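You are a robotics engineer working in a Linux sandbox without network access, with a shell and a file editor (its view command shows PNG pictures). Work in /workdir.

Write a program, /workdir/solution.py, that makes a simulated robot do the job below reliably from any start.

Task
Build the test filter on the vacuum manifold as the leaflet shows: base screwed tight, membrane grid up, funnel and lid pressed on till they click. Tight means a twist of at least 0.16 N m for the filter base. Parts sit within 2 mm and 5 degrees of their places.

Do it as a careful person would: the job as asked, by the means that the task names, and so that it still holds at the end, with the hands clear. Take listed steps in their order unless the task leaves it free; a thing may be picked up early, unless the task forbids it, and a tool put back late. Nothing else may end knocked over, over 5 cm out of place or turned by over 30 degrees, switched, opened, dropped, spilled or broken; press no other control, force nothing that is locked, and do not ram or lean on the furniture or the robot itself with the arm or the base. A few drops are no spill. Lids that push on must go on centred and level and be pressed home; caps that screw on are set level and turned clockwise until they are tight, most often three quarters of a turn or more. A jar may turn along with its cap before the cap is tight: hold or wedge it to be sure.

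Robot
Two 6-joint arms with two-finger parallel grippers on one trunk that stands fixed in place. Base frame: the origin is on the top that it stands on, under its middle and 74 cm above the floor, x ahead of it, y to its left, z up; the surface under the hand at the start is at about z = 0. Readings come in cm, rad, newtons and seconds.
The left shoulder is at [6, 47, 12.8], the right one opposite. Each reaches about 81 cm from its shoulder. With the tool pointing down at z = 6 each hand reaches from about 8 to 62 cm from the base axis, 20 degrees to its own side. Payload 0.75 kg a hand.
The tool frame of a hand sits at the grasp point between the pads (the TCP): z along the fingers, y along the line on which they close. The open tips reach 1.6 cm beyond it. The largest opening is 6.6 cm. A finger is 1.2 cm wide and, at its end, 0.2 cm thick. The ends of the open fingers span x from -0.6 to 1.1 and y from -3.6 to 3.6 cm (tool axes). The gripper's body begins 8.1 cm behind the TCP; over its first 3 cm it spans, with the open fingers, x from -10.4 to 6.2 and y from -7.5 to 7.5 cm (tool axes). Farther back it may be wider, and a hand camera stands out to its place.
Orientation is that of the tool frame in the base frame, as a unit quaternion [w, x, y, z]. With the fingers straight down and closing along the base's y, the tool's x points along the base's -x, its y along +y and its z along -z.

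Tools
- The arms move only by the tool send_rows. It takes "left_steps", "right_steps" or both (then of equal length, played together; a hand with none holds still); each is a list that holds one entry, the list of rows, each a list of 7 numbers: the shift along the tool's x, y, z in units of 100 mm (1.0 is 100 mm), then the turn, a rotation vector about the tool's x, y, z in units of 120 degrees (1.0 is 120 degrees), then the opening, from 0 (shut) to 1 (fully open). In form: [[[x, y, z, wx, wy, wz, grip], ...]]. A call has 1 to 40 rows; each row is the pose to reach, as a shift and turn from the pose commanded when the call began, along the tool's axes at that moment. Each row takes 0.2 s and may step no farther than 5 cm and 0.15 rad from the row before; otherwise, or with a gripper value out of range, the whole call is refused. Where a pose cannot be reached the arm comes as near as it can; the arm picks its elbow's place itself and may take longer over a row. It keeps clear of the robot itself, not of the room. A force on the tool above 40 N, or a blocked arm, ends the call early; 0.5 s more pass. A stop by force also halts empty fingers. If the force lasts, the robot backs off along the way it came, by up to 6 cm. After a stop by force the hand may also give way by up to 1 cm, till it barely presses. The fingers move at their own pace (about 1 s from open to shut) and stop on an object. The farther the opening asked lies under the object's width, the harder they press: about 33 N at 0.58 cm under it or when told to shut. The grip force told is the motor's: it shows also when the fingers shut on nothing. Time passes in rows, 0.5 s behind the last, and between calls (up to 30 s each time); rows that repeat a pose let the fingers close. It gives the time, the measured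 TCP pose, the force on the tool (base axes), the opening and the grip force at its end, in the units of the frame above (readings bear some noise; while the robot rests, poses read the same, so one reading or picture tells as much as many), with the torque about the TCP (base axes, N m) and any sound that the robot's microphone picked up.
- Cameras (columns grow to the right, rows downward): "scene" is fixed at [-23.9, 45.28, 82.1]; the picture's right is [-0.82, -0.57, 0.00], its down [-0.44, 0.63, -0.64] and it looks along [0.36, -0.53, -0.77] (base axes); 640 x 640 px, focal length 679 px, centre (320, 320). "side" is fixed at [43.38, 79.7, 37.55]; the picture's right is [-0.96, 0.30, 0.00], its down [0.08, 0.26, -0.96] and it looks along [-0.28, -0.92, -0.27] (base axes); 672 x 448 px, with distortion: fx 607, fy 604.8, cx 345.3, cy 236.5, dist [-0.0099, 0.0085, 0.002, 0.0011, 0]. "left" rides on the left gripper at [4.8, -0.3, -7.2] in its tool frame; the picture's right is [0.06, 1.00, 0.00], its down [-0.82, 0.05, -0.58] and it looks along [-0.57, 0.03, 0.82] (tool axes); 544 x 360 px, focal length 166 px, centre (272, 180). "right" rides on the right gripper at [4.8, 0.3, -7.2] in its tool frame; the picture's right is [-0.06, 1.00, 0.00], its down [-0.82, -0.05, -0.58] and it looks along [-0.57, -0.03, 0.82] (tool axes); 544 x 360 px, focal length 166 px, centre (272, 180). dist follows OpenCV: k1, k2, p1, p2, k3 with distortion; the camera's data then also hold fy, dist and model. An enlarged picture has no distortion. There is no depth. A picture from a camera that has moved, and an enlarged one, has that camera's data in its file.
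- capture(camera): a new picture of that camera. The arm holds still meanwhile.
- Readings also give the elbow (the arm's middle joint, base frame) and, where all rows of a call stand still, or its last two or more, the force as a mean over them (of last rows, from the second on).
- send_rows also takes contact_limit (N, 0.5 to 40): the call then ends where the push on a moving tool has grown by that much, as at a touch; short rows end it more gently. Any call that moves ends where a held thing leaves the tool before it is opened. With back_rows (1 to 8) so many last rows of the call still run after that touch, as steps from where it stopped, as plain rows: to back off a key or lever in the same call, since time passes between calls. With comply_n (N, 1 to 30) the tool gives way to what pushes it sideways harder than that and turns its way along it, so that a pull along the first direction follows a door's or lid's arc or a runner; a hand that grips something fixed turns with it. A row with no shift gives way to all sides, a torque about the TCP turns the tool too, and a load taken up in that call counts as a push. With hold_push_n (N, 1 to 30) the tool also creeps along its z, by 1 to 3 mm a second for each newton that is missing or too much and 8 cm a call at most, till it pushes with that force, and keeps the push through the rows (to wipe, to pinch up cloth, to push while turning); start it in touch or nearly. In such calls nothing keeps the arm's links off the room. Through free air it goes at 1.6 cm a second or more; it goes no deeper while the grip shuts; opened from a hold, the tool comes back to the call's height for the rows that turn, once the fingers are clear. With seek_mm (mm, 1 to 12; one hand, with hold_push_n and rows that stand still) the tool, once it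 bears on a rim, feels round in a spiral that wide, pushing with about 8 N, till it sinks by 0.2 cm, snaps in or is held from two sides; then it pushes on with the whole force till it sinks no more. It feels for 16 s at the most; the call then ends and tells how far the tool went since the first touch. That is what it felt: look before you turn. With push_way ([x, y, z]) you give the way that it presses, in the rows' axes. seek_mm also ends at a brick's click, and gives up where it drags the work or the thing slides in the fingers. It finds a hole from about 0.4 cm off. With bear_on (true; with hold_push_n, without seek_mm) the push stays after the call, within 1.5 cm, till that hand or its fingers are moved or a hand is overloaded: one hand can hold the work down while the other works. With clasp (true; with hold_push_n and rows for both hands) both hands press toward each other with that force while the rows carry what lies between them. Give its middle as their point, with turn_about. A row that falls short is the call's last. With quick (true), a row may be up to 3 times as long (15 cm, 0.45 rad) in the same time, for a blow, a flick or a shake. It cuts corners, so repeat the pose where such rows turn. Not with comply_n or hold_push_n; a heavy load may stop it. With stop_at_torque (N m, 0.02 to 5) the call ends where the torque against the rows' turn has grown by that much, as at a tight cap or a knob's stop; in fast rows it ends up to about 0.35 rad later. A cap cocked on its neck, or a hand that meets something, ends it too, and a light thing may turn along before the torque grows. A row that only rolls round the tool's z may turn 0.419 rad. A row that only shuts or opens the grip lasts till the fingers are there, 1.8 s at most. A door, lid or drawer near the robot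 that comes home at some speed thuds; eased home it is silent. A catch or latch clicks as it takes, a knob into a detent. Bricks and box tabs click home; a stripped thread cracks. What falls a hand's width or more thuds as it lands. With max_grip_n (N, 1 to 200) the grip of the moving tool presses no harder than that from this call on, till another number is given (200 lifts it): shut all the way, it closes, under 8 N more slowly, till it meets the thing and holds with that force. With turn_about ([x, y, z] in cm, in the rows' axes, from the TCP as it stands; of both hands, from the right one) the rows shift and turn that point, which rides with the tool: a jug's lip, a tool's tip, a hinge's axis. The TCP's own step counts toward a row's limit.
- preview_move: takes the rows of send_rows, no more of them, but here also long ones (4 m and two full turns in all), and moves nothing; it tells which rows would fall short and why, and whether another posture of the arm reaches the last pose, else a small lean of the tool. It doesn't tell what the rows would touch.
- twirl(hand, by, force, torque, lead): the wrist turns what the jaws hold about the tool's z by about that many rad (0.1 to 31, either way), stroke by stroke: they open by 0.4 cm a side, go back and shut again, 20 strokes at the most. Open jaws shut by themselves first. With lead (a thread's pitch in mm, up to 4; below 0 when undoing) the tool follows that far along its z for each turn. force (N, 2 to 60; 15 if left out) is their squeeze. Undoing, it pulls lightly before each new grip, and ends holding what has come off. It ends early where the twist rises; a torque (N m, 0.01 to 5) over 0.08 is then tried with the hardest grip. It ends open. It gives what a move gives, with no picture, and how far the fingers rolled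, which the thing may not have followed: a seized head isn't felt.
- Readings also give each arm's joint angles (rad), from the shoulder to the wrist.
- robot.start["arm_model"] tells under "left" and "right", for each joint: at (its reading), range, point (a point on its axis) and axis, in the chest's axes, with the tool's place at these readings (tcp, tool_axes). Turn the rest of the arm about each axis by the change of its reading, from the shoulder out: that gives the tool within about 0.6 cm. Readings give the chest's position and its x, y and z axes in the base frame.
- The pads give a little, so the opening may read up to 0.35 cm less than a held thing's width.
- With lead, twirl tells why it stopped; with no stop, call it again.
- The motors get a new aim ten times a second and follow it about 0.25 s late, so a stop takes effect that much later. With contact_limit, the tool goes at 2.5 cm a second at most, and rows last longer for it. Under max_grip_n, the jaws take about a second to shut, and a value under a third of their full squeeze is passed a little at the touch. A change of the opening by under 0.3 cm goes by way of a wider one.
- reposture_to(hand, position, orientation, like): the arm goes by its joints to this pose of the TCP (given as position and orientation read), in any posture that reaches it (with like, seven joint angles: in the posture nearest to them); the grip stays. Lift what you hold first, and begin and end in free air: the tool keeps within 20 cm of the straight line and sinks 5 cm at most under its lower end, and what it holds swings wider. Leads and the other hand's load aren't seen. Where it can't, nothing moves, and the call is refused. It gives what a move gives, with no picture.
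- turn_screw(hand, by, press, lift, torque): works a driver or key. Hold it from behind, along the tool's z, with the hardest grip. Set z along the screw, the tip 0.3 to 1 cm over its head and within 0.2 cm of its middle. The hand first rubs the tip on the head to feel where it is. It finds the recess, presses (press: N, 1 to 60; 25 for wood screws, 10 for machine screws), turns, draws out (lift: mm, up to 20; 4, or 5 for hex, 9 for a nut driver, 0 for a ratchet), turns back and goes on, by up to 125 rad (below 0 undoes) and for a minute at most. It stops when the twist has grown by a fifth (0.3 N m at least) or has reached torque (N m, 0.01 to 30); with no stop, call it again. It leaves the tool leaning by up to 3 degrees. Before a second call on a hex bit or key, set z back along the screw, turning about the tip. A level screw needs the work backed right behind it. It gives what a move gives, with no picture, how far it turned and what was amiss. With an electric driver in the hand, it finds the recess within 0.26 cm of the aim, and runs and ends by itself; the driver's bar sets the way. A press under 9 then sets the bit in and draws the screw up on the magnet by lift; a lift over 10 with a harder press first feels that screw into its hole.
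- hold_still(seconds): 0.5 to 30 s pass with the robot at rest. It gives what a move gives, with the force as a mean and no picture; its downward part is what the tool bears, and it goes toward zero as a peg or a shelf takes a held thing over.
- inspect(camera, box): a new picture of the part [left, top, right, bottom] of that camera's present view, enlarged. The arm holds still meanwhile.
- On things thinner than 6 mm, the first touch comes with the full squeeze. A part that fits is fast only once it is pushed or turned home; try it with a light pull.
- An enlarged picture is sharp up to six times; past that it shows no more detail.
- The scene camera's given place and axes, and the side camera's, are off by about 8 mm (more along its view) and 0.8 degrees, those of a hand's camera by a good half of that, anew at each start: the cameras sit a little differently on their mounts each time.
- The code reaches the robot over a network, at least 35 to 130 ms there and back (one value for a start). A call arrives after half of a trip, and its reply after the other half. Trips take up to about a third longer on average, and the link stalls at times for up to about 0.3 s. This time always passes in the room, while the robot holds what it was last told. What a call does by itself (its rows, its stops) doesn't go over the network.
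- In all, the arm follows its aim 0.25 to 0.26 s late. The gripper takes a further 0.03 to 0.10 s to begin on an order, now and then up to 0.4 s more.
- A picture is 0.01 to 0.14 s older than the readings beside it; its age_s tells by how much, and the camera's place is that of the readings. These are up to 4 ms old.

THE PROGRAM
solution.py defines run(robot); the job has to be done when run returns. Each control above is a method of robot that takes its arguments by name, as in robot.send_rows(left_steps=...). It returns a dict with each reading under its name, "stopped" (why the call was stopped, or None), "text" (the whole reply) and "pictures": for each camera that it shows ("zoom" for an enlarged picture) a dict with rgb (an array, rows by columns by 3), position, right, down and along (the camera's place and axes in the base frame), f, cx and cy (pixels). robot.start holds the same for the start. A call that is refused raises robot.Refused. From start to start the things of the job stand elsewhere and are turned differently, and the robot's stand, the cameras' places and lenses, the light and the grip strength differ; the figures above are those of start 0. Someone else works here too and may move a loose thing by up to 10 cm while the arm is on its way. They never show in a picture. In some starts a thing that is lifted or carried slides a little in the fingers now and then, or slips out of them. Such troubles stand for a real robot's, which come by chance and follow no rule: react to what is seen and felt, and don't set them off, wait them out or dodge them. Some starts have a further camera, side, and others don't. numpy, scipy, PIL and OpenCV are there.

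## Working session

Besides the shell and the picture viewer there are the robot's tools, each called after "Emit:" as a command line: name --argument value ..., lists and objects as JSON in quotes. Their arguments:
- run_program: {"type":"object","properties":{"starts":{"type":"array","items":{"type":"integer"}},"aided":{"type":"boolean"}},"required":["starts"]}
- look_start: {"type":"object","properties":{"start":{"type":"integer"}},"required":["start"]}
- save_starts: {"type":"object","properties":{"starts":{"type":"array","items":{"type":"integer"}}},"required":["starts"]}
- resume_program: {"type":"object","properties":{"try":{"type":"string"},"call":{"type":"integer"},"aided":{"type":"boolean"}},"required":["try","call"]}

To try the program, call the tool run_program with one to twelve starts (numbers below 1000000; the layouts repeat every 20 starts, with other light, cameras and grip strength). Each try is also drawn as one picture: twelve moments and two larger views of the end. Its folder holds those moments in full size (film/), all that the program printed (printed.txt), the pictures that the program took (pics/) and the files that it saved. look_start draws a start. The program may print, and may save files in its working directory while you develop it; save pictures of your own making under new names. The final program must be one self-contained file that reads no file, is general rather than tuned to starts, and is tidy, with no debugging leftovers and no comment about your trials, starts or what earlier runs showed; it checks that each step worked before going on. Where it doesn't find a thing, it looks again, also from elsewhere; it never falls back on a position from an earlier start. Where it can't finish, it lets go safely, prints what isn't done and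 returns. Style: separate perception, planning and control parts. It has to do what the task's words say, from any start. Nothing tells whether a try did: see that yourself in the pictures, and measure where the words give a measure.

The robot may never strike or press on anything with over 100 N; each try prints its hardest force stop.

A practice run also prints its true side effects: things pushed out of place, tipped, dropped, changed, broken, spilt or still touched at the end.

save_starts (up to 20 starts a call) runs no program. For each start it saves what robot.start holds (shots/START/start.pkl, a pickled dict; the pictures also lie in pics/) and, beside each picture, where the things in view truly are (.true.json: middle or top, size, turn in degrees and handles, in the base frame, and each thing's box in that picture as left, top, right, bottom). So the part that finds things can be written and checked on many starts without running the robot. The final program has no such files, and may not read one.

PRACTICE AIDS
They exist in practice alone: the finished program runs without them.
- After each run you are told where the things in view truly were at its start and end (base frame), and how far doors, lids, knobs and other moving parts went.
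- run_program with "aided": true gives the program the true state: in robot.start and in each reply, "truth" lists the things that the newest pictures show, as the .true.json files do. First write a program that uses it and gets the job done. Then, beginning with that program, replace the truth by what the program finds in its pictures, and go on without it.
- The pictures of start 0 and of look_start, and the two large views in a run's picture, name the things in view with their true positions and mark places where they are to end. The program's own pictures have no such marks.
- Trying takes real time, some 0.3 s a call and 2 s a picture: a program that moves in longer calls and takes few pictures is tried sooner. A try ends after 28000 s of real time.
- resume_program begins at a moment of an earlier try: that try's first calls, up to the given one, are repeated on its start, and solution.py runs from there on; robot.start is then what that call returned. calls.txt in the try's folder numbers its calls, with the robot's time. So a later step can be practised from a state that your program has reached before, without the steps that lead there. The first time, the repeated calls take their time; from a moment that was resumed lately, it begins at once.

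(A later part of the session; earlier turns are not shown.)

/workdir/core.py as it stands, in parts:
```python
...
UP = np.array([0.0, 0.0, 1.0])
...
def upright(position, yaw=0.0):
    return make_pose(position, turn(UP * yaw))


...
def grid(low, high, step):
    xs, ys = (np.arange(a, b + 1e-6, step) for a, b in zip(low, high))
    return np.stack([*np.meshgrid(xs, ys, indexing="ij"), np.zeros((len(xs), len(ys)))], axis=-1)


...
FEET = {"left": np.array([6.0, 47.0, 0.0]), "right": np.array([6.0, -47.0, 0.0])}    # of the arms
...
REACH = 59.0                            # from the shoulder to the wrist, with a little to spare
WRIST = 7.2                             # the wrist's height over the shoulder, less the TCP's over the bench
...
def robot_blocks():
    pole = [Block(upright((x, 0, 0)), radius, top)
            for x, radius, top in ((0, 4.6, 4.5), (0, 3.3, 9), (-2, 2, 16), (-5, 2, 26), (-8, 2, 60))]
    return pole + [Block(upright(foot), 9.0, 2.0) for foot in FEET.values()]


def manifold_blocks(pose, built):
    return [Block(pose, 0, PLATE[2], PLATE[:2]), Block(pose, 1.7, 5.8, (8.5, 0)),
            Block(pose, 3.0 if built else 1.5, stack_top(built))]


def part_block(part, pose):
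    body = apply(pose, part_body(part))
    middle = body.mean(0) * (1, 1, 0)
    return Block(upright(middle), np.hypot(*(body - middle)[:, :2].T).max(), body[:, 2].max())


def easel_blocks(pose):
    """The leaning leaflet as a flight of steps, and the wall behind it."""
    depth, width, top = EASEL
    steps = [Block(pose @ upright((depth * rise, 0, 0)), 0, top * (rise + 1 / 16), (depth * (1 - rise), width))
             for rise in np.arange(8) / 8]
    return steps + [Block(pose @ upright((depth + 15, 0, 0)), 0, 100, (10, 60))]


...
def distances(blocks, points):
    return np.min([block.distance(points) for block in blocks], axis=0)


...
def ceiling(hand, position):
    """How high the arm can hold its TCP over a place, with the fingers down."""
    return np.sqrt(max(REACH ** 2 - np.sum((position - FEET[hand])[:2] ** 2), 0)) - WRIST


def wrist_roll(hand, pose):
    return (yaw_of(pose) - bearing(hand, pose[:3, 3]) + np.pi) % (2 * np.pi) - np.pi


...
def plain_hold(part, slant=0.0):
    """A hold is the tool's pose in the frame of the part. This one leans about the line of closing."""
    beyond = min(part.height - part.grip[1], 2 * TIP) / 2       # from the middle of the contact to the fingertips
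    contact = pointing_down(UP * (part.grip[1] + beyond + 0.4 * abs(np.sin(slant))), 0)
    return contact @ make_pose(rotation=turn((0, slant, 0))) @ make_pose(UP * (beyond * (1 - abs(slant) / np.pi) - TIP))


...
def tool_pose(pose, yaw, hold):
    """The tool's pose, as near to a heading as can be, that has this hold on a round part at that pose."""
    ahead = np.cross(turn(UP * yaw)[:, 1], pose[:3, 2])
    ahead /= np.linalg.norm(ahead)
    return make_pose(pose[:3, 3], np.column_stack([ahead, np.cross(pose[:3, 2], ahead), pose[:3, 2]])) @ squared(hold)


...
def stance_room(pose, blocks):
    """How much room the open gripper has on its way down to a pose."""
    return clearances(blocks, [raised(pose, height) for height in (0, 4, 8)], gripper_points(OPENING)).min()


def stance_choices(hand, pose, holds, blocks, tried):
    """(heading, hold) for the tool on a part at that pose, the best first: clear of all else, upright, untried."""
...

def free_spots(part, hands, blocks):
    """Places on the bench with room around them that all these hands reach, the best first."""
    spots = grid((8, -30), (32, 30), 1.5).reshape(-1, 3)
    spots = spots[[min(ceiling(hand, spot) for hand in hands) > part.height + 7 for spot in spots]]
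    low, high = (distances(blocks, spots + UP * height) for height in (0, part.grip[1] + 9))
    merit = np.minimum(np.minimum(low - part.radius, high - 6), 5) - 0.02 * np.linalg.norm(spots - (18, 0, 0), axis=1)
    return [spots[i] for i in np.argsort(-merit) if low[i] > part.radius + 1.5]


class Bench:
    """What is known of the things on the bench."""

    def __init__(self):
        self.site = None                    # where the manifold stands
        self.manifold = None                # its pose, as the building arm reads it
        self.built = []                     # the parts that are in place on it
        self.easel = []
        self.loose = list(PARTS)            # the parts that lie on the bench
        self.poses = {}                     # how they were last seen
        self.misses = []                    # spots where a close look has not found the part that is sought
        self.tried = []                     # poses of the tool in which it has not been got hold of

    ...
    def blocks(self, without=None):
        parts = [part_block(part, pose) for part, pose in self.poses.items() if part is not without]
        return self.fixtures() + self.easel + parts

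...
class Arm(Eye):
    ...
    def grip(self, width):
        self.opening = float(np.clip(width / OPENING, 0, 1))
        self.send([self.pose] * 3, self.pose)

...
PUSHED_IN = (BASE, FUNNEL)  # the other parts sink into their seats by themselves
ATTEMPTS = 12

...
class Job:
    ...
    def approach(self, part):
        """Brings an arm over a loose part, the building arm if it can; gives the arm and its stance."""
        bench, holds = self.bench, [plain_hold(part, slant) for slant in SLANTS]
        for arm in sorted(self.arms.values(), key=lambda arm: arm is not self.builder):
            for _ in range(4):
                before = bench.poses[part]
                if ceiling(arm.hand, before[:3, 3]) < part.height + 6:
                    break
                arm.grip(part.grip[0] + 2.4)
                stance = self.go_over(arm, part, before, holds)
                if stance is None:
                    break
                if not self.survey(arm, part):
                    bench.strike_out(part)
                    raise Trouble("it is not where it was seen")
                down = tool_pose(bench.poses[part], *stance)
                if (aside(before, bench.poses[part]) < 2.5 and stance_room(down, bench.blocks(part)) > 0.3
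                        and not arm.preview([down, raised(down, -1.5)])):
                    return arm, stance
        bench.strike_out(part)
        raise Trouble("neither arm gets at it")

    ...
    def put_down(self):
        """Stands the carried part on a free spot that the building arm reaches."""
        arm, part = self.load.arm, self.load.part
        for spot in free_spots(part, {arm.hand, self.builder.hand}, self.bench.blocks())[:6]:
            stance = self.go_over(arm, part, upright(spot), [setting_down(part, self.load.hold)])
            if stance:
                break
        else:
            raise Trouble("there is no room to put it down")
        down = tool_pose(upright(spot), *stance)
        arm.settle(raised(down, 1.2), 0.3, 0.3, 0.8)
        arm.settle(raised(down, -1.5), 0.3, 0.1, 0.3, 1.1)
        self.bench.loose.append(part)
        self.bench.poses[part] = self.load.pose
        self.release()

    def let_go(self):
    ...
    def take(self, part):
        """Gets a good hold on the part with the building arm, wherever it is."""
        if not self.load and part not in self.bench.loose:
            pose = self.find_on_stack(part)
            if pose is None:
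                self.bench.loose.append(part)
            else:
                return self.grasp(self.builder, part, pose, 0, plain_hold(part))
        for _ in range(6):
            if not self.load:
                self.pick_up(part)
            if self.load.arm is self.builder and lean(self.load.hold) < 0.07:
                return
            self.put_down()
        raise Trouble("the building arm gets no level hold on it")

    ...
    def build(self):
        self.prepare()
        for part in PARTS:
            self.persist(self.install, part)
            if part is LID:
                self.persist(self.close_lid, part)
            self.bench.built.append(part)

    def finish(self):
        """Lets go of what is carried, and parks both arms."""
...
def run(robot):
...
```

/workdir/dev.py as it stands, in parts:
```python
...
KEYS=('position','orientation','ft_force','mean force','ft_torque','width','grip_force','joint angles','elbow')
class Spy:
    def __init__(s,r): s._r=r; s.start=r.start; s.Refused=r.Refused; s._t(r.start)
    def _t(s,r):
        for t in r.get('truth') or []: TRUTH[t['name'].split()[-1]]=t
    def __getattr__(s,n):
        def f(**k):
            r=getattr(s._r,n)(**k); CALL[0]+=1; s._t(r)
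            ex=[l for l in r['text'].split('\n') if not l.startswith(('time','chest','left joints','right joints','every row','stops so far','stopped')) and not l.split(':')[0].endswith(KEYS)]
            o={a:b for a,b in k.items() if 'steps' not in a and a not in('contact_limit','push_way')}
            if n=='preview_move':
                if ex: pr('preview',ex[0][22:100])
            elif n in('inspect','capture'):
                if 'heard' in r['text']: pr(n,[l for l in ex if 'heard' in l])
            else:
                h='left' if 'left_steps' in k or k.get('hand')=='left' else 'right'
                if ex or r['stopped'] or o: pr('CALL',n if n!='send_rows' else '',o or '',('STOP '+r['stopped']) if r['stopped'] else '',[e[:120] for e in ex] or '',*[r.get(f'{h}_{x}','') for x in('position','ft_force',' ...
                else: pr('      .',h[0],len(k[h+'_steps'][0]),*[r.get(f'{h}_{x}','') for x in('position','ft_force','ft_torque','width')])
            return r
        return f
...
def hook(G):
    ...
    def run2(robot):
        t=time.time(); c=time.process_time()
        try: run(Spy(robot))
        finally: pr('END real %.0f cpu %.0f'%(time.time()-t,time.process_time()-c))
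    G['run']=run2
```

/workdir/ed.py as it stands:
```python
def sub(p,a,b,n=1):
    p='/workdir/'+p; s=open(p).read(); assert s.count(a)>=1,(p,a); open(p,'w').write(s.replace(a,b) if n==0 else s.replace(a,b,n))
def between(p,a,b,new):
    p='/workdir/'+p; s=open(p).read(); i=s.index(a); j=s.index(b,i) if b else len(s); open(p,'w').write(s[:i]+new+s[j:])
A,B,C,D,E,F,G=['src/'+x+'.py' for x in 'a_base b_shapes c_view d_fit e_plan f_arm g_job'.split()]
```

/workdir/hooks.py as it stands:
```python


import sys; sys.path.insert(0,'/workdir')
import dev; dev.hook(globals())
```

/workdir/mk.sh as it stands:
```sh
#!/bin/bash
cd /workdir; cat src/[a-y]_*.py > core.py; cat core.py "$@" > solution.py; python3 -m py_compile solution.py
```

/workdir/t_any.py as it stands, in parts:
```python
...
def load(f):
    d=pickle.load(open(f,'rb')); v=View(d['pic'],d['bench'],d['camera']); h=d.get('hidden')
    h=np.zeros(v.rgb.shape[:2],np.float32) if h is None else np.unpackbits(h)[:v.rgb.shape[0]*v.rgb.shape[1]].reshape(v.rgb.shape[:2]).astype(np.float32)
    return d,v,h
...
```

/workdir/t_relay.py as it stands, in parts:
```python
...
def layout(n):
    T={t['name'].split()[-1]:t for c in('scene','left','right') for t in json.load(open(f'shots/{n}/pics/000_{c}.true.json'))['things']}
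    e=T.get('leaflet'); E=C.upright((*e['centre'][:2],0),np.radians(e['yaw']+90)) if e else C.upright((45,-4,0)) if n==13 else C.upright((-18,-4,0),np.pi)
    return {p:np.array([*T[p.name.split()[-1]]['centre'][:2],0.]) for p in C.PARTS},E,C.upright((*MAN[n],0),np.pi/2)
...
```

```bash
cd /workdir; python3 - <<'E'
from ed import *
between(E,'def free_spots','class Bench','''def free_spots(part, hands, blocks):
    """Places on the bench with room around them that all these hands reach, the best first."""
    spots = grid((8, -30), (32, 30), 1.0).reshape(-1, 3)
    spare = np.min([spare_reach(hand, part, spots) for hand in hands], axis=0)
    low, high = (distances(blocks, spots + UP * height) for height in (0, part.grip[1] + 9))
    merit = np.min([low - part.radius, high - 5, spare], axis=0)
    order = np.argsort(0.02 * np.linalg.norm(spots - (18, 0, 0), axis=1) - np.minimum(merit, 5))
    return [spots[i] for i in order if low[i] > part.radius + 1.5 and spare[i] > 0.5]


''')
sub(E,'def wrist_roll','''def spare_reach(hand, part, places):
    """How much farther from the arm a part could lie, and the fingers still get over it."""
    farthest = np.sqrt(REACH ** 2 - (WRIST + part.height + 3) ** 2)
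    return farthest - np.linalg.norm((places - FEET[hand])[..., :2], axis=-1)


def wrist_roll''')
sub(G,'if ceiling(arm.hand, before[:3, 3]) < part.height + 6:','if spare_reach(arm.hand, part, before[:3, 3]) < 0:')
sub(E,'''        self.tried = []                     # poses''','''        self.stops = []                     # spots where it has been put down before
        self.tried = []                     # poses''')
sub(G,'''        arm, part = self.load.arm, self.load.part
        for spot in free_spots(part, {arm.hand, self.builder.hand}, self.bench.blocks())[:6]:
''','''        arm, part, bench = self.load.arm, self.load.part, self.bench
        spots = free_spots(part, {arm.hand, self.builder.hand}, bench.blocks())
        spots.sort(key=lambda spot: sum(np.linalg.norm(spot - stop) < 2.5 for stop in bench.stops))
        for spot in spots[:40:4]:
''')
sub(G,'''        self.bench.loose.append(part)
        self.bench.poses[part] = self.load.pose
''','''        bench.loose.append(part)
        bench.stops.append(spot)
        bench.poses[part] = self.load.pose
''')
sub(G,'''            self.bench.built.append(part)
''','''            self.bench.built.append(part)
            self.bench.stops = []
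''')
sub(G,'        for _ in range(6):\n            if not self.load:','        for _ in range(4):\n            if not self.load:')
sub(G,'ATTEMPTS = 12','ATTEMPTS = 9')
s=open('dev.py').read()
s=s.replace("            r=getattr(s._r,n)(**k); CALL[0]+=1; s._t(r)\n","            if CALL[0]>LIMIT[0]: raise Abort()\n            r=getattr(s._r,n)(**k); CALL[0]+=1; s._t(r)\n").replace("class Spy:","LIMIT=[1500]\nclass Abort(Exception): pass\nclass Spy:").replace("        try: run(Spy(robot))\n","        try: run(Spy(robot))\n        except Abort: print('DEV ABORT')\n")
open('dev.py','w').write(s)
E
./mk.sh hooks.py; cat > t_relay2.py <<'E'
import numpy as np, core as C
from t_relay import layout
np.set_printoptions(precision=0,suppress=True)
for n in range(20):
    S,E,M=layout(n); b='left' if M[1,3]>0 else 'right'; o='right' if b=='left' else 'left'; out=[]; built=[]
    for p in C.PARTS:
        s=S.pop(p); B=C.robot_blocks()+C.easel_blocks(E)+C.manifold_blocks(M,built)+[C.part_block(q,C.upright(x)) for q,x in S.items()]
        def room(h,s):
            ch=C.stance_choices(h,C.upright(s),[C.plain_hold(p)],B,[])
            return '%.1f(%d)'%(max([C.stance_room(C.tool_pose(C.upright(s),*c),B) for c in ch[:4]]+[-9]),len(ch))
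        sp=C.spare_reach(b,p,s)
        if sp>0: out.append(f'{p.name.split()[-1][:4]} ok{sp:.0f}' if sp<3 else '')
        else:
            f=C.free_spots(p,{b,o},B)
            out.append(f'{p.name.split()[-1][:4]} R'+(f'{f[0][:2]} n{len(f)} low {C.distances(B,f[0])-p.radius:.1f} sp {C.spare_reach(b,p,f[0]):.1f} {room(o,f[0])}/{room(b,f[0])}' if f else 'NONE'))
        built.append(p)
    print(n,b[0],' | '.join(x for x in out if x))
E
python3 t_relay2.py
```

```text
0 r disc R[9. 7.] n67 low 3.3 sp 3.8 2.5(20)/2.6(20) | lid R[31.  0.] n76 low 5.1 sp 4.4 4.7(19)/4.8(20)
1 r disc R[30.  0.] n132 low 4.7 sp 5.2 2.8(23)/3.4(23) | funn R[30.  0.] n49 low 4.0 sp 3.5 3.9(23)/4.0(23) | lid R[30.  1.] n74 low 4.1 sp 3.9 3.5(20)/4.0(19)
2 l funn R[25.  1.] n80 low 4.5 sp 6.5 4.7(23)/4.5(23) | lid R[25.  0.] n148 low 5.3 sp 6.9 4.5(20)/4.9(20)
3 l base R[30.  0.] n72 low 4.2 sp 4.6 4.3(23)/4.4(23) | ring R[31.  0.] n124 low 5.6 sp 4.7 3.5(23)/4.3(23)
4 l base R[13. -8.] n5 low 1.7 sp 1.9 2.6(20)/2.9(18) | ring ok2
5 l base R[31.  0.] n52 low 4.0 sp 4.1 3.4(23)/3.5(23) | ring R[30.  0.] n115 low 4.6 sp 5.2 2.9(20)/3.3(20) | funn R[30.  0.] n49 low 4.2 sp 3.5 4.0(23)/4.0(23)
6 r disc ok1 | funn R[8. 6.] n33 low 2.5 sp 3.2 3.1(20)/3.5(20) | lid R[8. 8.] n52 low 3.8 sp 2.6 3.6(18)/2.7(19)
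7 l disc R[24.  0.] n161 low 5.1 sp 7.6 3.7(23)/4.0(23) | funn R[25.  1.] n86 low 5.3 sp 6.5 4.8(23)/4.5(23) | lid R[25.  0.] n148 low 5.3 sp 6.9 4.5(20)/4.9(20)
8 r funn R[8. 6.] n12 low 2.5 sp 3.2 3.1(20)/3.5(20) | lid R[8. 8.] n28 low 3.8 sp 2.6 3.6(18)/2.7(19)
9 r funn R[28.  0.] n13 low 2.2 sp 4.4 3.5(23)/3.6(23)
10 r disc R[8. 8.] n60 low 3.7 sp 2.9 2.7(20)/2.3(21) | funn R[8. 6.] n16 low 2.5 sp 3.2 3.1(20)/3.5(20) | lid R[8. 8.] n30 low 3.8 sp 2.6 3.6(18)/2.7(19)
11 l base R[30.  0.] n69 low 4.2 sp 4.6 4.3(23)/4.4(23) | ring R[31.  0.] n118 low 5.6 sp 4.7 3.5(23)/4.5(23)
12 l funn R[25.  0.] n103 low 5.4 sp 5.6 5.0(23)/4.6(23) | lid R[25.  0.] n148 low 5.3 sp 6.9 4.5(20)/4.9(20)
13 l base ok1
14 r funn R[29.  0.] n44 low 3.2 sp 4.0 4.0(23)/3.1(23) | lid R[30. -1.] n69 low 3.1 sp 5.7 2.4(19)/3.1(20)
15 r disc R[29. -1.] n81 low 3.8 sp 6.5 2.2(23)/2.3(23) | funn R[29. -1.] n26 low 3.0 sp 4.9 3.9(23)/3.0(23) | lid R[29. -2.] n58 low 3.1 sp 7.1 2.4(19)/2.4(19)
16 r disc R[28.  0.] n60 low 2.9 sp 6.0 1.7(19)/1.9(19) | lid ok0
17 l funn R[27.  0.] n86 low 5.3 sp 4.8 5.9(23)/5.5(23) | lid ok0
18 r funn R[8. 6.] n16 low 2.5 sp 3.2 3.1(20)/3.5(20) | lid R[8. 8.] n28 low 3.8 sp 2.6 3.6(18)/2.7(19)
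19 r base R[32.  1.] n41 low 4.2 sp 2.8 4.3(23)/4.2(23) | ring R[21.  6.] n95 low 2.5 sp 2.8 2.1(23)/2.1(23)
```

Emit:
run_program --starts '[93,96,97,106,84,88,90,100,101,98,99,83]' --aided true

```text
start 93: the program ran to its end; ended at 531 s after 597 calls; force stops 0; side effects: none; picture: runs/028_start93/film.png
truly, at the start (base frame, cm): support disc middle [7.8, 7.1, 0.5], turned 143.0 degrees; membrane ring middle [28.8, 4.2, 0.5], turned -121.0 degrees; filter base middle [14.0, -9.1, 1.8], turned -40.0 degrees; filter funnel middle [26.6, 22.9, 3.8], turned -30.0 degrees; vented lid middle [19.3, 41.7, 1.3], turned -4.0 degrees; leaflet middle [46.4, -2.0, 13.3], turned -96.0 degrees
truly, at the end (base frame, cm): support disc middle [18.0, 5.0, 11.2], turned -115.0 degrees; membrane ring middle [18.0, 5.0, 11.6], turned -75.0 degrees; filter base middle [18.0, 5.0, 9.3], turned 62.0 degrees; filter funnel middle [18.0, 5.0, 14.5], turned 20.0 degrees; vented lid middle [18.0, 5.0, 18.8], turned 1.0 degrees
The filter is built.

start 96: the program ran to its end; ended at 494 s after 540 calls; force stops 0; side effects: none; picture: runs/028_start96/film.png
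truly, at the start (base frame, cm): support disc middle [28.0, 10.9, 0.5], turned 34.0 degrees; membrane ring middle [18.6, -24.2, 0.5], turned 106.0 degrees; filter base middle [26.9, -33.6, 1.8], turned 145.0 degrees; filter funnel middle [7.0, -11.0, 3.8], turned -91.0 degrees; vented lid middle [11.2, 9.9, 1.3], turned 48.0 degrees; leaflet middle [43.9, -14.9, 13.3], turned -87.0 degrees
truly, at the end (base frame, cm): support disc middle [10.6, -2.9, 0.5], turned 105.0 degrees; membrane ring middle [18.6, -24.2, 0.5], turned 106.0 degrees; filter base middle [18.0, -5.0, 9.3], turned 70.0 degrees; filter funnel middle [8.2, -9.6, 3.8], turned -75.0 degrees; vented lid middle [11.2, 9.9, 1.3], turned 48.0 degrees; leaflet middle [43.9, -14.9, 13.3], turned -87.0 degrees
filter base: it is not seen clearly
support disc: stopped in row 1 (left hand): the held thing left the tool; the commanded pose is now the measured one
support disc: neither arm gets at it
support disc: it was not found on the bench
support disc: the fingers have missed it
support disc: the fingers have missed it
support disc: the fingers have missed it
support disc: the fingers have missed it
support disc: the fingers have missed it
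support disc: the fingers have missed it
Stopped: the support disc could not be fitted.
Not done: support disc, membrane ring, filter funnel, vented lid.

start 97: the program ran to its end; ended at 704 s after 686 calls; force stops 1, the hardest at 51 N; side effects: none; picture: runs/028_start97/film.png
truly, at the start (base frame, cm): support disc middle [26.0, 5.1, 0.5], turned -139.0 degrees; membrane ring middle [24.0, 13.5, 0.5], turned -40.0 degrees; filter base middle [4.7, 12.4, 1.8], turned 89.0 degrees; filter funnel middle [20.2, -19.2, 3.8], turned -136.0 degrees; vented lid middle [20.2, -8.8, 1.3], turned 90.0 degrees
truly, at the end (base frame, cm): support disc middle [12.0, 5.0, 11.2], turned -86.0 degrees; membrane ring middle [12.0, 5.1, 11.6], turned 25.0 degrees; filter base middle [12.0, 5.0, 9.3], turned 139.0 degrees; filter funnel middle [12.0, 5.0, 14.5], turned -65.0 degrees; vented lid middle [12.0, 5.0, 18.8], turned 164.0 degrees
filter base: stopped in row 1 (left hand): the force on the tool passed its limit at 51 N (the readings are from after the stop); the commanded pose is now the measured one
support disc: stopped in row 16 (left hand): the held thing left the tool; the commanded pose is now the measured one
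The filter is built.

start 106: the program ran to its end; ended at 628 s after 640 calls; force stops 0; side effects: none; picture: runs/028_start106/film.png
truly, at the start (base frame, cm): support disc middle [7.4, 10.0, 0.5], turned -177.0 degrees; membrane ring middle [11.3, -23.1, 0.5], turned -93.0 degrees; filter base middle [10.8, -7.4, 1.8], turned 85.0 degrees; filter funnel middle [15.4, 16.0, 3.8], turned -48.0 degrees; vented lid middle [35.7, 10.1, 1.3], turned 85.0 degrees; leaflet middle [43.6, -18.9, 13.3], turned -91.0 degrees
truly, at the end (base frame, cm): support disc middle [18.0, -5.0, 11.2], turned 125.0 degrees; membrane ring middle [18.0, -5.0, 11.6], turned 162.0 degrees; filter base middle [18.0, -5.0, 9.3], turned 93.0 degrees; filter funnel middle [18.0, -5.0, 14.5], turned -146.0 degrees; vented lid middle [18.0, -5.0, 19.0], turned -7.0 degrees; leaflet middle [43.6, -18.9, 13.3], turned -91.0 degrees
The filter is built.

start 84: the program ran to its end; ended at 502 s after 544 calls; force stops 0; side effects: none; picture: runs/028_start84/film.png
truly, at the start (base frame, cm): support disc middle [24.1, 39.6, 0.5], turned -73.0 degrees; membrane ring middle [5.7, -9.3, 0.5], turned 128.0 degrees; filter base middle [20.1, -17.1, 1.8], turned -146.0 degrees; filter funnel middle [9.1, 12.6, 3.8], turned 50.0 degrees; vented lid middle [16.2, 28.8, 1.3], turned 50.0 degrees; leaflet middle [41.8, -1.8, 13.3], turned -88.0 degrees
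truly, at the end (base frame, cm): support disc middle [18.0, 5.0, 11.2], turned -52.0 degrees; membrane ring middle [18.0, 5.0, 11.6], turned -126.0 degrees; filter base middle [18.0, 5.0, 9.3], turned -14.0 degrees; filter funnel middle [18.0, 5.0, 14.5], turned 134.0 degrees; vented lid middle [18.0, 5.0, 18.8], turned 108.0 degrees
The filter is built.

start 88: the program ran to its end; ended at 609 s after 684 calls; force stops 0; side effects: none; picture: runs/028_start88/film.png
truly, at the start (base frame, cm): support disc middle [7.1, -10.0, 0.5], turned 51.0 degrees; membrane ring middle [18.5, -21.1, 0.5], turned 75.0 degrees; filter base middle [29.5, -31.5, 1.8], turned -149.0 degrees; filter funnel middle [21.9, 22.3, 3.8], turned 18.0 degrees; vented lid middle [9.5, 14.9, 1.3], turned -28.0 degrees; leaflet middle [39.1, 2.0, 13.3], turned -88.0 degrees
truly, at the end (base frame, cm): support disc middle [18.0, -5.0, 11.2], turned -22.0 degrees; membrane ring middle [18.0, -5.0, 11.6], turned 12.0 degrees; filter base middle [18.0, -5.0, 9.3], turned 98.0 degrees; filter funnel middle [18.0, -5.0, 14.5], turned -117.0 degrees; vented lid middle [18.0, -5.0, 18.8], turned -133.0 degrees
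filter base: it is not seen clearly
vented lid: it does not sit right
The filter is built.

start 90: the program ran to its end; ended at 664 s after 742 calls; force stops 0; side effects: none; picture: runs/028_start90/film.png
truly, at the start (base frame, cm): support disc middle [33.7, 19.5, 0.5], turned -33.0 degrees; membrane ring middle [9.7, -0.1, 0.5], turned 153.0 degrees; filter base middle [3.1, -20.1, 1.8], turned 33.0 degrees; filter funnel middle [20.9, 19.4, 3.8], turned -125.0 degrees; vented lid middle [10.7, 18.4, 1.3], turned 45.0 degrees; leaflet middle [38.5, -11.5, 13.3], turned -104.0 degrees
truly, at the end (base frame, cm): support disc middle [18.1, -4.9, 11.2], turned 156.0 degrees; membrane ring middle [18.0, -4.9, 11.6], turned 9.0 degrees; filter base middle [18.0, -5.0, 9.3], turned -69.0 degrees; filter funnel middle [18.0, -5.0, 14.5], turned 121.0 degrees; vented lid middle [18.0, -5.0, 18.8], turned -62.0 degrees; leaflet middle [38.5, -11.5, 13.3], turned -104.0 degrees
The filter is built.

start 100: the program ran to its end; ended at 287 s after 259 calls; force stops 10, the hardest at 42 N; side effects: test frit is still touched; test funnel is still touched; picture: runs/028_start100/film.png
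truly, at the start (base frame, cm): support disc middle [31.2, 22.0, 0.5], turned 89.0 degrees; membrane ring middle [16.1, -36.8, 0.5], turned -167.0 degrees; filter base middle [28.6, -19.3, 1.8], turned 140.0 degrees; filter funnel middle [28.5, 1.0, 3.8], turned 145.0 degrees; vented lid middle [10.1, 32.0, 1.3], turned 159.0 degrees; leaflet middle [51.2, -4.2, 13.3], turned -89.0 degrees
truly, at the end (base frame, cm): support disc middle [29.7, -0.5, 8.0], turned 65.0 degrees; membrane ring middle [16.1, -36.8, 0.5], turned -167.0 degrees; filter base middle [18.0, -5.0, 9.3], turned 93.0 degrees; filter funnel middle [28.6, 1.0, 3.8], turned 147.0 degrees; vented lid middle [10.1, 32.0, 1.3], turned 159.0 degrees; leaflet middle [51.2, -4.2, 13.3], turned -89.0 degrees
support disc: stopped in row 1 (left hand): the force on the tool passed its limit at 40 N (the readings are from after the stop); the commanded pose is now the measured one
support disc: stopped in row 1 (left hand): the force on the tool passed its limit at 41 N (the readings are from after the stop); the commanded pose is now the measured one
support disc: stopped in row 1 (left hand): the force on the tool passed its limit at 41 N (the readings are from after the stop); the commanded pose is now the measured one
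support disc: stopped in row 1 (left hand): the force on the tool passed its limit at 40 N (the readings are from after the stop); the commanded pose is now the measured one
support disc: stopped in row 1 (left hand): the force on the tool passed its limit at 42 N (the readings are from after the stop); the commanded pose is now the measured one
support disc: stopped in row 1 (left hand): the force on the tool passed its limit at 40 N (the readings are from after the stop); the commanded pose is now the measured one
support disc: stopped in row 1 (left hand): the force on the tool passed its limit at 40 N (the readings are from after the stop); the commanded pose is now the measured one
support disc: stopped in row 1 (left hand): the force on the tool passed its limit at 41 N (the readings are from after the stop); the commanded pose is now the measured one
support disc: stopped in row 1 (left hand): the force on the tool passed its limit at 41 N (the readings are from after the stop); the commanded pose is now the measured one
Stopped: the support disc could not be fitted.
Stopped: stopped in row 1 (left hand): the force on the tool passed its limit at 41 N (the readings are from after the stop); the commanded pose is now the measured one.
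Not done: support disc, membrane ring, filter funnel, vented lid.

start 101: the program ran to its end; ended at 786 s after 830 calls; force stops 1, the hardest at 40 N; side effects: none; picture: runs/028_start101/film.png
truly, at the start (base frame, cm): support disc middle [32.0, 16.6, 0.5], turned -159.0 degrees; membrane ring middle [6.0, -33.7, 0.5], turned -25.0 degrees; filter base middle [1.5, -14.9, 1.8], turned -6.0 degrees; filter funnel middle [19.5, 15.7, 3.8], turned 66.0 degrees; vented lid middle [0.2, 23.3, 1.3], turned -119.0 degrees; leaflet middle [43.5, -14.8, 13.3], turned -103.0 degrees
truly, at the end (base frame, cm): support disc middle [18.0, -5.0, 11.2], turned 171.0 degrees; membrane ring middle [18.0, -5.0, 11.6], turned 81.0 degrees; filter base middle [18.0, -5.0, 9.3], turned -68.0 degrees; filter funnel middle [18.0, -5.0, 14.5], turned 8.0 degrees; vented lid middle [18.0, -5.0, 18.8], turned -143.0 degrees; leaflet middle [43.5, -14.8, 13.3], turned -103.0 degrees
support disc: it is not seen clearly
membrane ring: stopped in row 1 (right hand): the force on the tool passed its limit at 40 N (the readings are from after the stop); the commanded pose is now the measured one
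The filter is built.

start 98: the program ran to its end; ended at 727 s after 777 calls; force stops 0; side effects: none; picture: runs/028_start98/film.png
truly, at the start (base frame, cm): support disc middle [9.2, -0.7, 0.5], turned 115.0 degrees; membrane ring middle [14.5, -35.0, 0.5], turned -112.0 degrees; filter base middle [2.3, -14.4, 1.8], turned -175.0 degrees; filter funnel middle [13.9, 19.0, 3.8], turned -79.0 degrees; vented lid middle [35.8, 28.6, 1.3], turned -179.0 degrees; leaflet middle [36.4, -1.8, 13.3], turned -99.0 degrees
truly, at the end (base frame, cm): support disc middle [18.0, -5.0, 11.2], turned -33.0 degrees; membrane ring middle [18.0, -5.0, 11.6], turned -166.0 degrees; filter base middle [18.0, -5.0, 9.3], turned 124.0 degrees; filter funnel middle [18.0, -5.0, 14.5], turned 178.0 degrees; vented lid middle [18.0, -5.0, 18.8], turned -49.0 degrees
The filter is built.

start 99: the program ran to its end; ended at 598 s after 648 calls; force stops 0; side effects: none; picture: runs/028_start99/film.png
truly, at the start (base frame, cm): support disc middle [5.0, -14.6, 0.5], turned 107.0 degrees; membrane ring middle [24.3, 10.7, 0.5], turned -101.0 degrees; filter base middle [15.3, 12.8, 1.8], turned -94.0 degrees; filter funnel middle [23.4, -4.0, 3.8], turned 62.0 degrees; vented lid middle [30.6, -34.7, 1.3], turned 159.0 degrees
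truly, at the end (base frame, cm): support disc middle [12.0, -5.0, 11.2], turned 93.0 degrees; membrane ring middle [12.0, -5.0, 11.6], turned 175.0 degrees; filter base middle [12.0, -5.0, 9.3], turned 66.0 degrees; filter funnel middle [12.0, -5.0, 14.5], turned 9.0 degrees; vented lid middle [12.0, -5.0, 18.8], turned 130.0 degrees
The filter is built.

start 83: the program ran to its end; ended at 597 s after 645 calls; force stops 0; side effects: none; picture: runs/028_start83/film.png
truly, at the start (base frame, cm): support disc middle [30.8, 11.8, 0.5], turned 0.0 degrees; membrane ring middle [12.6, -25.7, 0.5], turned 63.0 degrees; filter base middle [29.6, -10.3, 1.8], turned -116.0 degrees; filter funnel middle [9.5, 32.3, 3.8], turned 40.0 degrees; vented lid middle [0.6, 20.4, 1.3], turned -17.0 degrees; leaflet middle [48.9, -1.4, 13.3], turned -89.0 degrees
truly, at the end (base frame, cm): support disc middle [18.0, 5.0, 11.2], turned 54.0 degrees; membrane ring middle [18.0, 5.0, 11.6], turned 100.0 degrees; filter base middle [18.0, 5.0, 9.3], turned -47.0 degrees; filter funnel middle [18.0, 5.0, 14.5], turned 115.0 degrees; vented lid middle [18.0, 5.0, 18.8], turned 79.0 degrees
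The filter is built.
```

```bash
cd /workdir; sed -n '/===== support/,$p' runs/028_start100/log.txt | cut -c1-190 | head -90
```

```text
[155] ===== support disc T[31.2, 22.0] z0.0 tilt0 yaw89.0
[157]    f036_disc_identify sup 0.92 n 68 pos [31.5  23.35  0.11] d [-0.4   0.2   0.11] tilt [-0.9 -1.8] T[31.2, 22.0] z0.0 tilt0 yaw89.0
[158]    f037_ring_identify sup 0.20 n 31 pos [31.47 23.4   0.  ] d [-0.43  0.25  0.  ] tilt [ 0.5 -0.3] T[16.1, -36.8] z0.0 tilt0 yaw-167.0
[159]    f038_ring_identify sup 0.96 n 150 pos [ 15.22 -35.79   0.61] d [-0.23  0.91  0.61] tilt [-1.1 -0.7] T[16.1, -36.8] z0.0 tilt0 yaw-167.0
[160]    f039_funnel_identify sup 0.47 n 102 pos [28.1   2.5   0.67] d [-1.    1.05  0.67] tilt [ 0.3 -0.6] T[28.5, 1.0] z0.0 tilt0 yaw145.0
[160] seen scene True 5 {'ring': [15.2, -35.8], 'disc': [31.5, 23.3]}
[161]       . l 3 [20.8, 42.65, 30.17] [-0.3, -0.2, -0.6] [0.02, 0.01, 0.0] 6.63
[163]       . r 16 [20.99, -42.79, 29.42] [1.7, 1.1, -5.3] [0.04, -0.32, -0.09] 6.61
[165]       . l 12 [31.49, 23.23, 8.99] [1.1, -1.1, 5.5] [0.09, 0.16, 0.06] 6.63
[165] over left [31.5  23.35  0.11] yaw -43 lean 0 4 calls
[167]    f040_disc_identify sup 0.96 n 71 pos [31.3  22.31  0.02] d [0.1  0.21 0.02] tilt [1.  0.9] T[31.2, 22.0] z0.0 tilt0 yaw89.0
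[168]    f041_ring_identify sup 0.20 n 32 pos [31.58 22.01 -1.01] d [ 0.38 -0.09 -1.01] tilt [ 0.7 -0.2] T[16.1, -36.8] z0.0 tilt0 yaw-167.0
[168] seen left True 3 {'ring': [15.2, -35.8], 'disc': [31.3, 22.3]}
[169] grasp
[170]       . l 7 [31.31, 22.68, 4.36] [-4.1, 5.1, 1.5] [0.05, 0.08, 0.01] 6.63
[171]    f042_disc_aim sup 1.00 n 74 pos [31.36 22.26 -0.01] d [ 0.06 -0.05 -0.03] tilt [1.5 1.1] T[31.2, 22.0] z0.0 tilt0 yaw89.0
[172]       . l 1 [31.33, 22.41, 4.17] [-6.7, 7.6, -0.4] [-0.04, -0.08, -0.04] 6.63
[173]       . l 1 [31.49, 22.11, 4.2] [-7.4, 8.4, -0.6] [-0.16, -0.18, -0.02] 6.63
[174]       . l 1 [31.54, 22.0, 3.9] [-3.1, 3.4, 1.6] [0.24, 0.13, -0.03] 6.63
[175]       . l 1 [31.64, 21.83, 3.68] [1.3, -1.4, 5.2] [0.2, 0.14, -0.01] 6.63
[176]       . l 1 [31.39, 22.11, 3.37] [3.0, -3.6, 3.0] [0.19, 0.11, -0.02] 6.63
[176]    settle 5 err mm [-0.5 -0.4  1.3] deg 0.1
[177]    f043_disc_aim sup 0.89 n 66 pos [31.42 22.25  0.02] d [ 0.06 -0.01  0.02] tilt [1.7 0.8] T[31.2, 22.0] z0.0 tilt0 yaw89.0
[178]       . l 1 [31.5, 22.19, 3.19] [1.8, -1.9, 5.4] [0.19, 0.12, -0.02] 6.63
[179]       . l 1 [31.53, 22.16, 2.71] [1.5, -2.1, 5.4] [0.16, 0.21, 0.03] 6.63
[180]       . l 1 [31.51, 22.22, 2.19] [0.0, 1.1, 1.7] [-0.14, -0.11, -0.01] 6.63
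[180]    settle 3 err mm [0.4 0.7 0.9] deg 0.3
[181]    f044_disc_aim sup 0.96 n 71 pos [31.39 22.25  0.05] d [-0.03 -0.    0.04] tilt [1.3 0.9] T[31.2, 22.0] z0.0 tilt0 yaw89.0
[182]       . l 3 [31.47, 22.25, 2.09] [-3.1, 2.9, 2.9] [-0.17, -0.22, 0.02] 4.05
[183]       . l 1 [31.19, 22.52, 2.14] [-2.1, 3.5, -1.6] [-0.14, -0.24, 0.0] 4.05
[184]       . l 1 [31.15, 22.57, 2.32] [-1.2, 2.3, -5.1] [-0.06, -0.1, -0.04] 4.05
[185]       . l 1 [31.35, 22.4, 2.41] [-1.0, 2.7, -4.4] [0.13, 0.24, -0.03] 4.05
[186]       . l 1 [31.41, 22.24, 2.83] [-1.8, 0.5, -6.8] [-0.13, -0.23, 0.0] 4.05
[187]       . l 1 [31.47, 22.19, 3.68] [-0.5, 0.5, -7.8] [-0.15, -0.24, -0.01] 4.05
[187]    settle 5 err mm [ 0.  -0.6 -4.1] deg 0.9
[188]    f045_disc_measure_hold sup 0.96 n 54 pos [31.39 22.17  1.62] d [ 0.02 -0.05 -0.03] tilt [1.3 1.2] T[31.2, 22.0] z1.6 tilt0 yaw89.0
[188]    hold [-0.01  0.01  2.09] [1.  0.3] 4.05
[188] put_down
[190]       . l 20 [30.84, -0.93, 9.46] [7.2, -11.6, 24.4] [0.15, 0.15, 0.06] 4.06
[190] over left [30.  0.  0.] yaw -63 lean 1 2 calls
[191]       . l 1 [30.46, -0.34, 9.36] [10.8, -18.2, 22.5] [0.06, 0.0, 0.05] 4.06
[192]       . l 1 [30.09, 0.14, 9.35] [-2.9, 6.6, 13.7] [-0.36, -0.31, 0.01] 4.06
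[193]       . l 1 [30.05, 0.21, 9.32] [-2.4, 10.2, 19.5] [-0.27, -0.15, -0.02] 4.03
[194]       . l 1 [30.01, 0.22, 9.24] [-5.8, 16.3, 23.7] [-0.07, -0.26, 0.07] 4.05
[195]       . l 1 [30.17, 0.02, 9.2] [-7.6, 21.4, 27.9] [0.0, -0.32, 0.04] 4.05
[196]       . l 1 [30.19, 0.0, 9.19] [-5.1, 19.2, 35.7] [0.43, -0.12, 0.02] 4.05
[196]    settle 6 err mm [ 1.9  0.3 59. ] deg 1.5
[197] CALL   STOP stopped in row 1 (left hand): the force on the tool passed its limit at 40 N (the readings are from after the stop); the commanded pose is now the measured one  [30.21, -0.
[197] !!! settle stopped in row 1 (left hand): the force on the tool passed its limit at 40 N (the readings are from after the stop); the commanded pose is now the measured one
[197] recover
[198]       . l 3 [30.21, -0.02, 9.22] [0.5, -2.1, 2.7] [-0.08, 0.03, 0.01] 4.05
[198] ===== support disc T[29.9, -0.3] z7.3 tilt5 yaw66.0
[198] put_down
[200]       . l 7 [30.89, -0.92, 9.22] [9.5, -14.0, 33.1] [0.36, -0.01, -0.02] 4.05
[200] over left [30.  0.  0.] yaw -63 lean 1 2 calls
[201]       . l 2 [30.16, -0.18, 9.19] [5.6, -10.8, 32.1] [0.08, -0.35, -0.04] 4.05
[202]       . l 1 [30.1, -0.12, 9.16] [3.0, -2.7, 32.7] [-0.03, -0.34, -0.07] 4.05
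[203]       . l 1 [30.1, -0.12, 9.17] [1.1, 1.5, 34.2] [0.0, -0.32, -0.09] 4.05
[204]       . l 1 [30.09, -0.11, 9.17] [-4.2, 13.1, 30.0] [-0.07, -0.6, -0.15] 4.05
[205] CALL   STOP stopped in row 1 (left hand): the force on the tool passed its limit at 41 N (the readings are from after the stop); the commanded pose is now the measured one  [30.1, -0.1
[205] !!! settle stopped in row 1 (left hand): the force on the tool passed its limit at 41 N (the readings are from after the stop); the commanded pose is now the measured one
[205] recover
[206]       . l 3 [30.1, -0.12, 9.18] [1.6, -2.4, 1.8] [-0.07, 0.0, -0.01] 4.05
[206] ===== support disc T[29.8, -0.4] z7.2 tilt6 yaw65.0
[206] put_down
[208]       . l 7 [30.81, -0.92, 9.23] [8.3, -13.7, 32.1] [0.34, 0.03, 0.01] 4.05
[208] over left [30.  0.  0.] yaw -63 lean 1 2 calls
[209]       . l 1 [30.12, -0.23, 9.17] [4.6, -8.9, 28.4] [-0.04, -0.24, -0.04] 4.05
[210]       . l 1 [30.03, -0.17, 9.16] [5.3, -10.3, 35.4] [0.41, -0.13, -0.05] 4.05
[211]       . l 1 [30.03, -0.17, 9.16] [-3.8, 8.0, 29.5] [-0.17, -0.45, -0.04] 4.05
[212]       . l 1 [30.03, -0.16, 9.17] [-5.3, 10.1, 35.2] [0.04, -0.65, -0.08] 4.05
[213]       . l 1 [30.03, -0.16, 9.17] [-6.3, 15.4, 36.0] [-0.02, -0.56, -0.23] 4.05
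[213]    settle 5 err mm [ 0.3 -1.3 58.8] deg 2.7
[214] CALL   STOP stopped in row 1 (left hand): the force on the tool passed its limit at 41 N (the readings are from after the stop); the commanded pose is now the measured one  [30.04, -0.
[214] !!! settle stopped in row 1 (left hand): the force on the tool passed its limit at 41 N (the readings are from after the stop); the commanded pose is now the measured one
[214] recover
[215]       . l 3 [30.04, -0.17, 9.18] [2.3, -3.9, 2.0] [0.03, 0.03, 0.01] 4.05
[215] put_down
[217]       . l 7 [30.69, -0.9, 9.22] [7.3, -13.9, 34.0] [0.33, 0.05, -0.02] 4.05
[217] over left [30.  0.  0.] yaw -63 lean 1 2 calls
[218]       . l 1 [30.14, -0.32, 9.16] [5.0, -10.8, 31.0] [-0.01, -0.27, -0.02] 4.05
[219] CALL   STOP stopped in row 1 (left hand): the force on the tool passed its limit at 40 N (the readings are from after the stop); the commanded pose is now the measured one  [30.04, -0.
[219] !!! settle stopped in row 1 (left hand): the force on the tool passed its limit at 40 N (the readings are from after the stop); the commanded pose is now the measured one
[219] recover
[220]       . l 3 [30.04, -0.22, 9.19] [0.7, -3.2, 2.0] [-0.03, 0.03, 0.02] 4.05
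[220] ===== support disc T[29.7, -0.5] z7.2 tilt6 yaw65.0
[220] put_down
[222]       . l 7 [30.66, -0.88, 9.23] [6.8, -12.7, 32.6] [0.35, 0.08, 0.04] 4.05
[222] over left [30.  0.  0.] yaw -63 lean 1 2 calls
[223]       . l 1 [30.14, -0.31, 9.17] [6.0, -10.4, 31.8] [-0.04, -0.24, -0.01] 4.04
```

```bash
cd /workdir; sed -n '/===== vented/,$p' runs/028_start106/log.txt | cut -c1-190 | tail -62
```

```text
[593]    f126_lid_measure_hold sup 0.99 n 93 pos [18.49 -5.12 20.93] d [ 0.02 -0.02 -0.63] tilt [-0.7 -0.8] T[17.8, -4.9] z20.9 tilt1 yaw-6.0
[593]    hold [-0.02 -0.    3.5 ] [0.1 0. ] 1.67
[594]    f127_manifold_measure_seat sup 1.00 n 101 pos [19.13 -5.83  0.  ] d [0.01 0.02 0.  ] tilt [-1.5 -1.3] 
[595]       . r 1 [18.51, -5.08, 24.43] [2.0, 8.9, 1.0] [0.2, -0.01, 0.04] 1.67
[596]       . r 1 [18.63, -5.17, 24.02] [4.5, 14.6, 4.7] [-0.24, 0.14, 0.03] 1.67
[597]       . r 1 [18.67, -5.21, 23.62] [4.2, 13.7, 5.3] [-0.24, 0.13, 0.0] 1.67
[598]       . r 1 [18.74, -5.22, 23.18] [3.1, 13.9, 4.7] [-0.24, 0.13, 0.04] 1.67
[599]       . r 1 [18.77, -5.26, 22.88] [3.8, 10.7, 4.4] [-0.26, 0.08, -0.07] 1.67
[600]       . r 1 [18.65, -5.13, 22.87] [3.6, 12.0, 4.5] [-0.22, 0.13, -0.01] 1.67
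[600]    settle 6 err mm [0.2 0.5 1.3] deg 0.3
[601]    f128_lid_measure_hold sup 1.00 n 95 pos [18.76 -5.26 19.26] d [ 0.02 -0.05 -0.11] tilt [-1.3 -1.8] T[18.0, -5.0] z19.2 tilt1 yaw-6.0
[601]    hold [-0.04 -0.    3.54] [0.7 0. ] 1.67
[602]    f129_manifold_measure_seat sup 1.00 n 102 pos [19.14 -5.77  0.  ] d [ 0.02  0.06 -0.  ] tilt [-1.5 -1.5] 
[603]       . r 1 [18.64, -5.18, 22.5] [3.7, 10.9, 4.0] [-0.27, 0.08, 0.05] 1.67
[604]       . r 1 [18.61, -5.17, 22.08] [3.3, 11.6, 4.0] [-0.28, 0.05, -0.01] 1.67
[605]       . r 1 [18.56, -5.12, 22.03] [2.8, 10.4, 4.1] [-0.26, 0.01, 0.02] 1.67
[606]       . r 1 [18.56, -5.13, 22.03] [2.0, 10.0, 3.6] [-0.24, -0.04, 0.01] 1.67
[607]       . r 1 [18.67, -5.26, 22.01] [-0.6, 0.9, -3.2] [0.21, -0.11, 0.01] 1.67
[608]       . r 1 [18.72, -5.29, 22.03] [-1.9, -3.4, -5.4] [0.26, -0.08, -0.02] 1.67
[609]       . r 1 [18.72, -5.31, 22.05] [-1.4, -5.6, -6.9] [0.28, -0.14, 0.0] 1.67
[610]       . r 1 [18.81, -5.3, 22.3] [-2.0, -7.6, -4.9] [0.25, 0.02, 0.0] 1.67
[611]       . r 1 [18.74, -5.26, 22.34] [-2.2, -8.9, -5.8] [0.29, 0.0, 0.03] 1.67
[612]       . r 1 [18.68, -5.19, 22.36] [0.7, -1.1, 1.3] [-0.24, 0.12, 0.03] 1.67
[613]       . r 1 [18.69, -5.04, 22.34] [1.7, 3.2, 4.1] [-0.24, 0.12, 0.04] 1.67
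[614]       . r 1 [18.66, -5.08, 22.11] [2.0, 5.4, 4.6] [-0.28, -0.01, -0.01] 1.67
[615]       . r 1 [18.59, -5.17, 21.88] [0.0, 3.5, 2.7] [-0.04, -0.06, 0.0] 1.67
[616]       . r 1 [18.57, -5.21, 21.87] [-2.0, -4.0, -2.4] [0.27, -0.13, 0.04] 1.67
[617]       . r 1 [18.61, -5.29, 22.1] [-3.5, -10.7, -5.5] [0.25, -0.17, -0.07] 1.67
[617]    settle 15 err mm [-0.7 -1.1  0.7] deg 0.2
[618]    f130_lid_measure_hold sup 0.97 n 92 pos [18.69 -5.42 18.53] d [ 0.02 -0.03 -0.04] tilt [-1.7 -1.4] T[18.0, -5.1] z18.5 tilt0 yaw-7.0
[618]    hold [-0.05 -0.01  3.56] [1.  0.1] 1.67
[619]    f131_manifold_measure_seat sup 1.00 n 100 pos [19.13 -5.77 -0.01] d [-0.02 -0.01 -0.01] tilt [-1.6 -1.5] 
[620]       . r 1 [18.69, -5.14, 22.13] [-4.1, -12.2, -6.0] [0.21, -0.13, -0.06] 1.67
[620]    settle 1 err mm [0.2 0.1 0.9] deg 0.2
[621]    f132_lid_measure_hold sup 0.90 n 85 pos [18.69 -5.25 18.62] d [-0.07 -0.01  0.05] tilt [-1.4 -0.4] T[18.1, -5.0] z18.6 tilt0 yaw-7.0
[621]    hold [-0.02 -0.    3.49] [ 0.1 -0.1] 1.67
[622]    f133_manifold_measure_seat sup 1.00 n 100 pos [19.1  -5.76 -0.01] d [-0.03  0.01 -0.  ] tilt [-1.4 -1.6] 
[623]       . r 1 [18.7, -5.13, 22.13] [-0.6, 0.0, 1.4] [-0.23, -0.02, -0.03] 1.67
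[624]       . r 1 [18.79, -5.06, 22.07] [0.8, 2.1, 4.7] [-0.25, 0.12, -0.02] 1.67
[625]       . r 1 [18.69, -5.09, 21.74] [0.6, 1.7, 3.4] [-0.05, 0.05, 0.04] 1.67
[626]       . r 1 [18.64, -5.08, 21.56] [1.9, 3.5, 5.0] [-0.21, 0.15, 0.03] 1.67
[627]       . r 1 [18.62, -5.1, 21.23] [3.1, 7.5, 9.9] [-0.21, 0.19, -0.01] 1.67
[627]    settle 5 err mm [ 0.   0.3 -0.3] deg 0.3
[628]    f134_lid_measure_hold sup 0.99 n 94 pos [18.75 -5.24 17.62] d [ 0.03 -0.02 -0.13] tilt [-1.8 -1.8] T[18.0, -5.0] z17.6 tilt1 yaw-7.0
[628]    hold [-0.03 -0.    3.55] [ 0.5 -0.1] 1.67
[629]    f135_manifold_measure_seat sup 1.00 n 100 pos [19.13 -5.69 -0.02] d [ 0.03  0.06 -0.  ] tilt [-1.4 -1.6] 
[629] release
[630] CALL    ['heard: snap'] [18.61, -5.11, 21.19] [0.4, 2.5, 3.1] [-0.04, -0.05, -0.02] 4.24
[631]       . r 1 [18.57, -5.29, 21.22] [-1.8, -10.0, -5.7] [0.22, -0.11, 0.04] 4.24
[632]       . r 1 [18.57, -5.16, 22.1] [-2.8, -11.8, -5.4] [0.25, -0.1, 0.02] 4.24
[633]       . r 1 [18.59, -5.1, 22.56] [-3.3, -12.2, -6.7] [0.25, -0.12, 0.0] 4.24
[634]       . r 1 [18.59, -5.13, 22.82] [-2.8, -10.9, -5.1] [0.28, -0.03, -0.01] 4.24
[634]    settle 4 err mm [-0.2 -0.2 -4.1] deg 0.1
[635]    f136_manifold_measure_seat sup 1.00 n 104 pos [19.14 -5.73  0.  ] d [ 0.01 -0.03  0.02] tilt [-1.5 -1.6] 
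[636]    f137_lid_find_on_stack sup 1.00 n 128 pos [18.73 -5.25 17.69] d [-0.03  0.02  0.15] tilt [-1.4 -1.6] T[18.0, -5.0] z17.7 tilt0 yaw-7.0
[636] PLACED [0.01 0.02 0.15] [-0.1  0.3] snaps 2 T[18.0, -5.0] z17.7 tilt0 yaw-7.0
[637]    f138_manifold_measure_seat sup 1.00 n 102 pos [19.14 -5.74  0.01] d [-0.01 -0.01  0.01] tilt [-1.4 -1.6] 
[638]    f139_lid_find_on_stack sup 1.00 n 128 pos [18.72 -5.25 17.68] d [-0.03  0.02  0.13] tilt [-1.4 -1.6] T[18.0, -5.0] z17.7 tilt0 yaw-7.0
[638] PLACED [0.01 0.02 0.13] [-0.1  0.3] snaps 2 T[18.0, -5.0] z17.7 tilt0 yaw-7.0
[638] finish
[640]       . r 15 [21.35, -42.25, 29.78] [4.3, 2.3, 1.4] [0.0, -0.27, -0.05] 4.24
[640] END real 703 cpu 30
```

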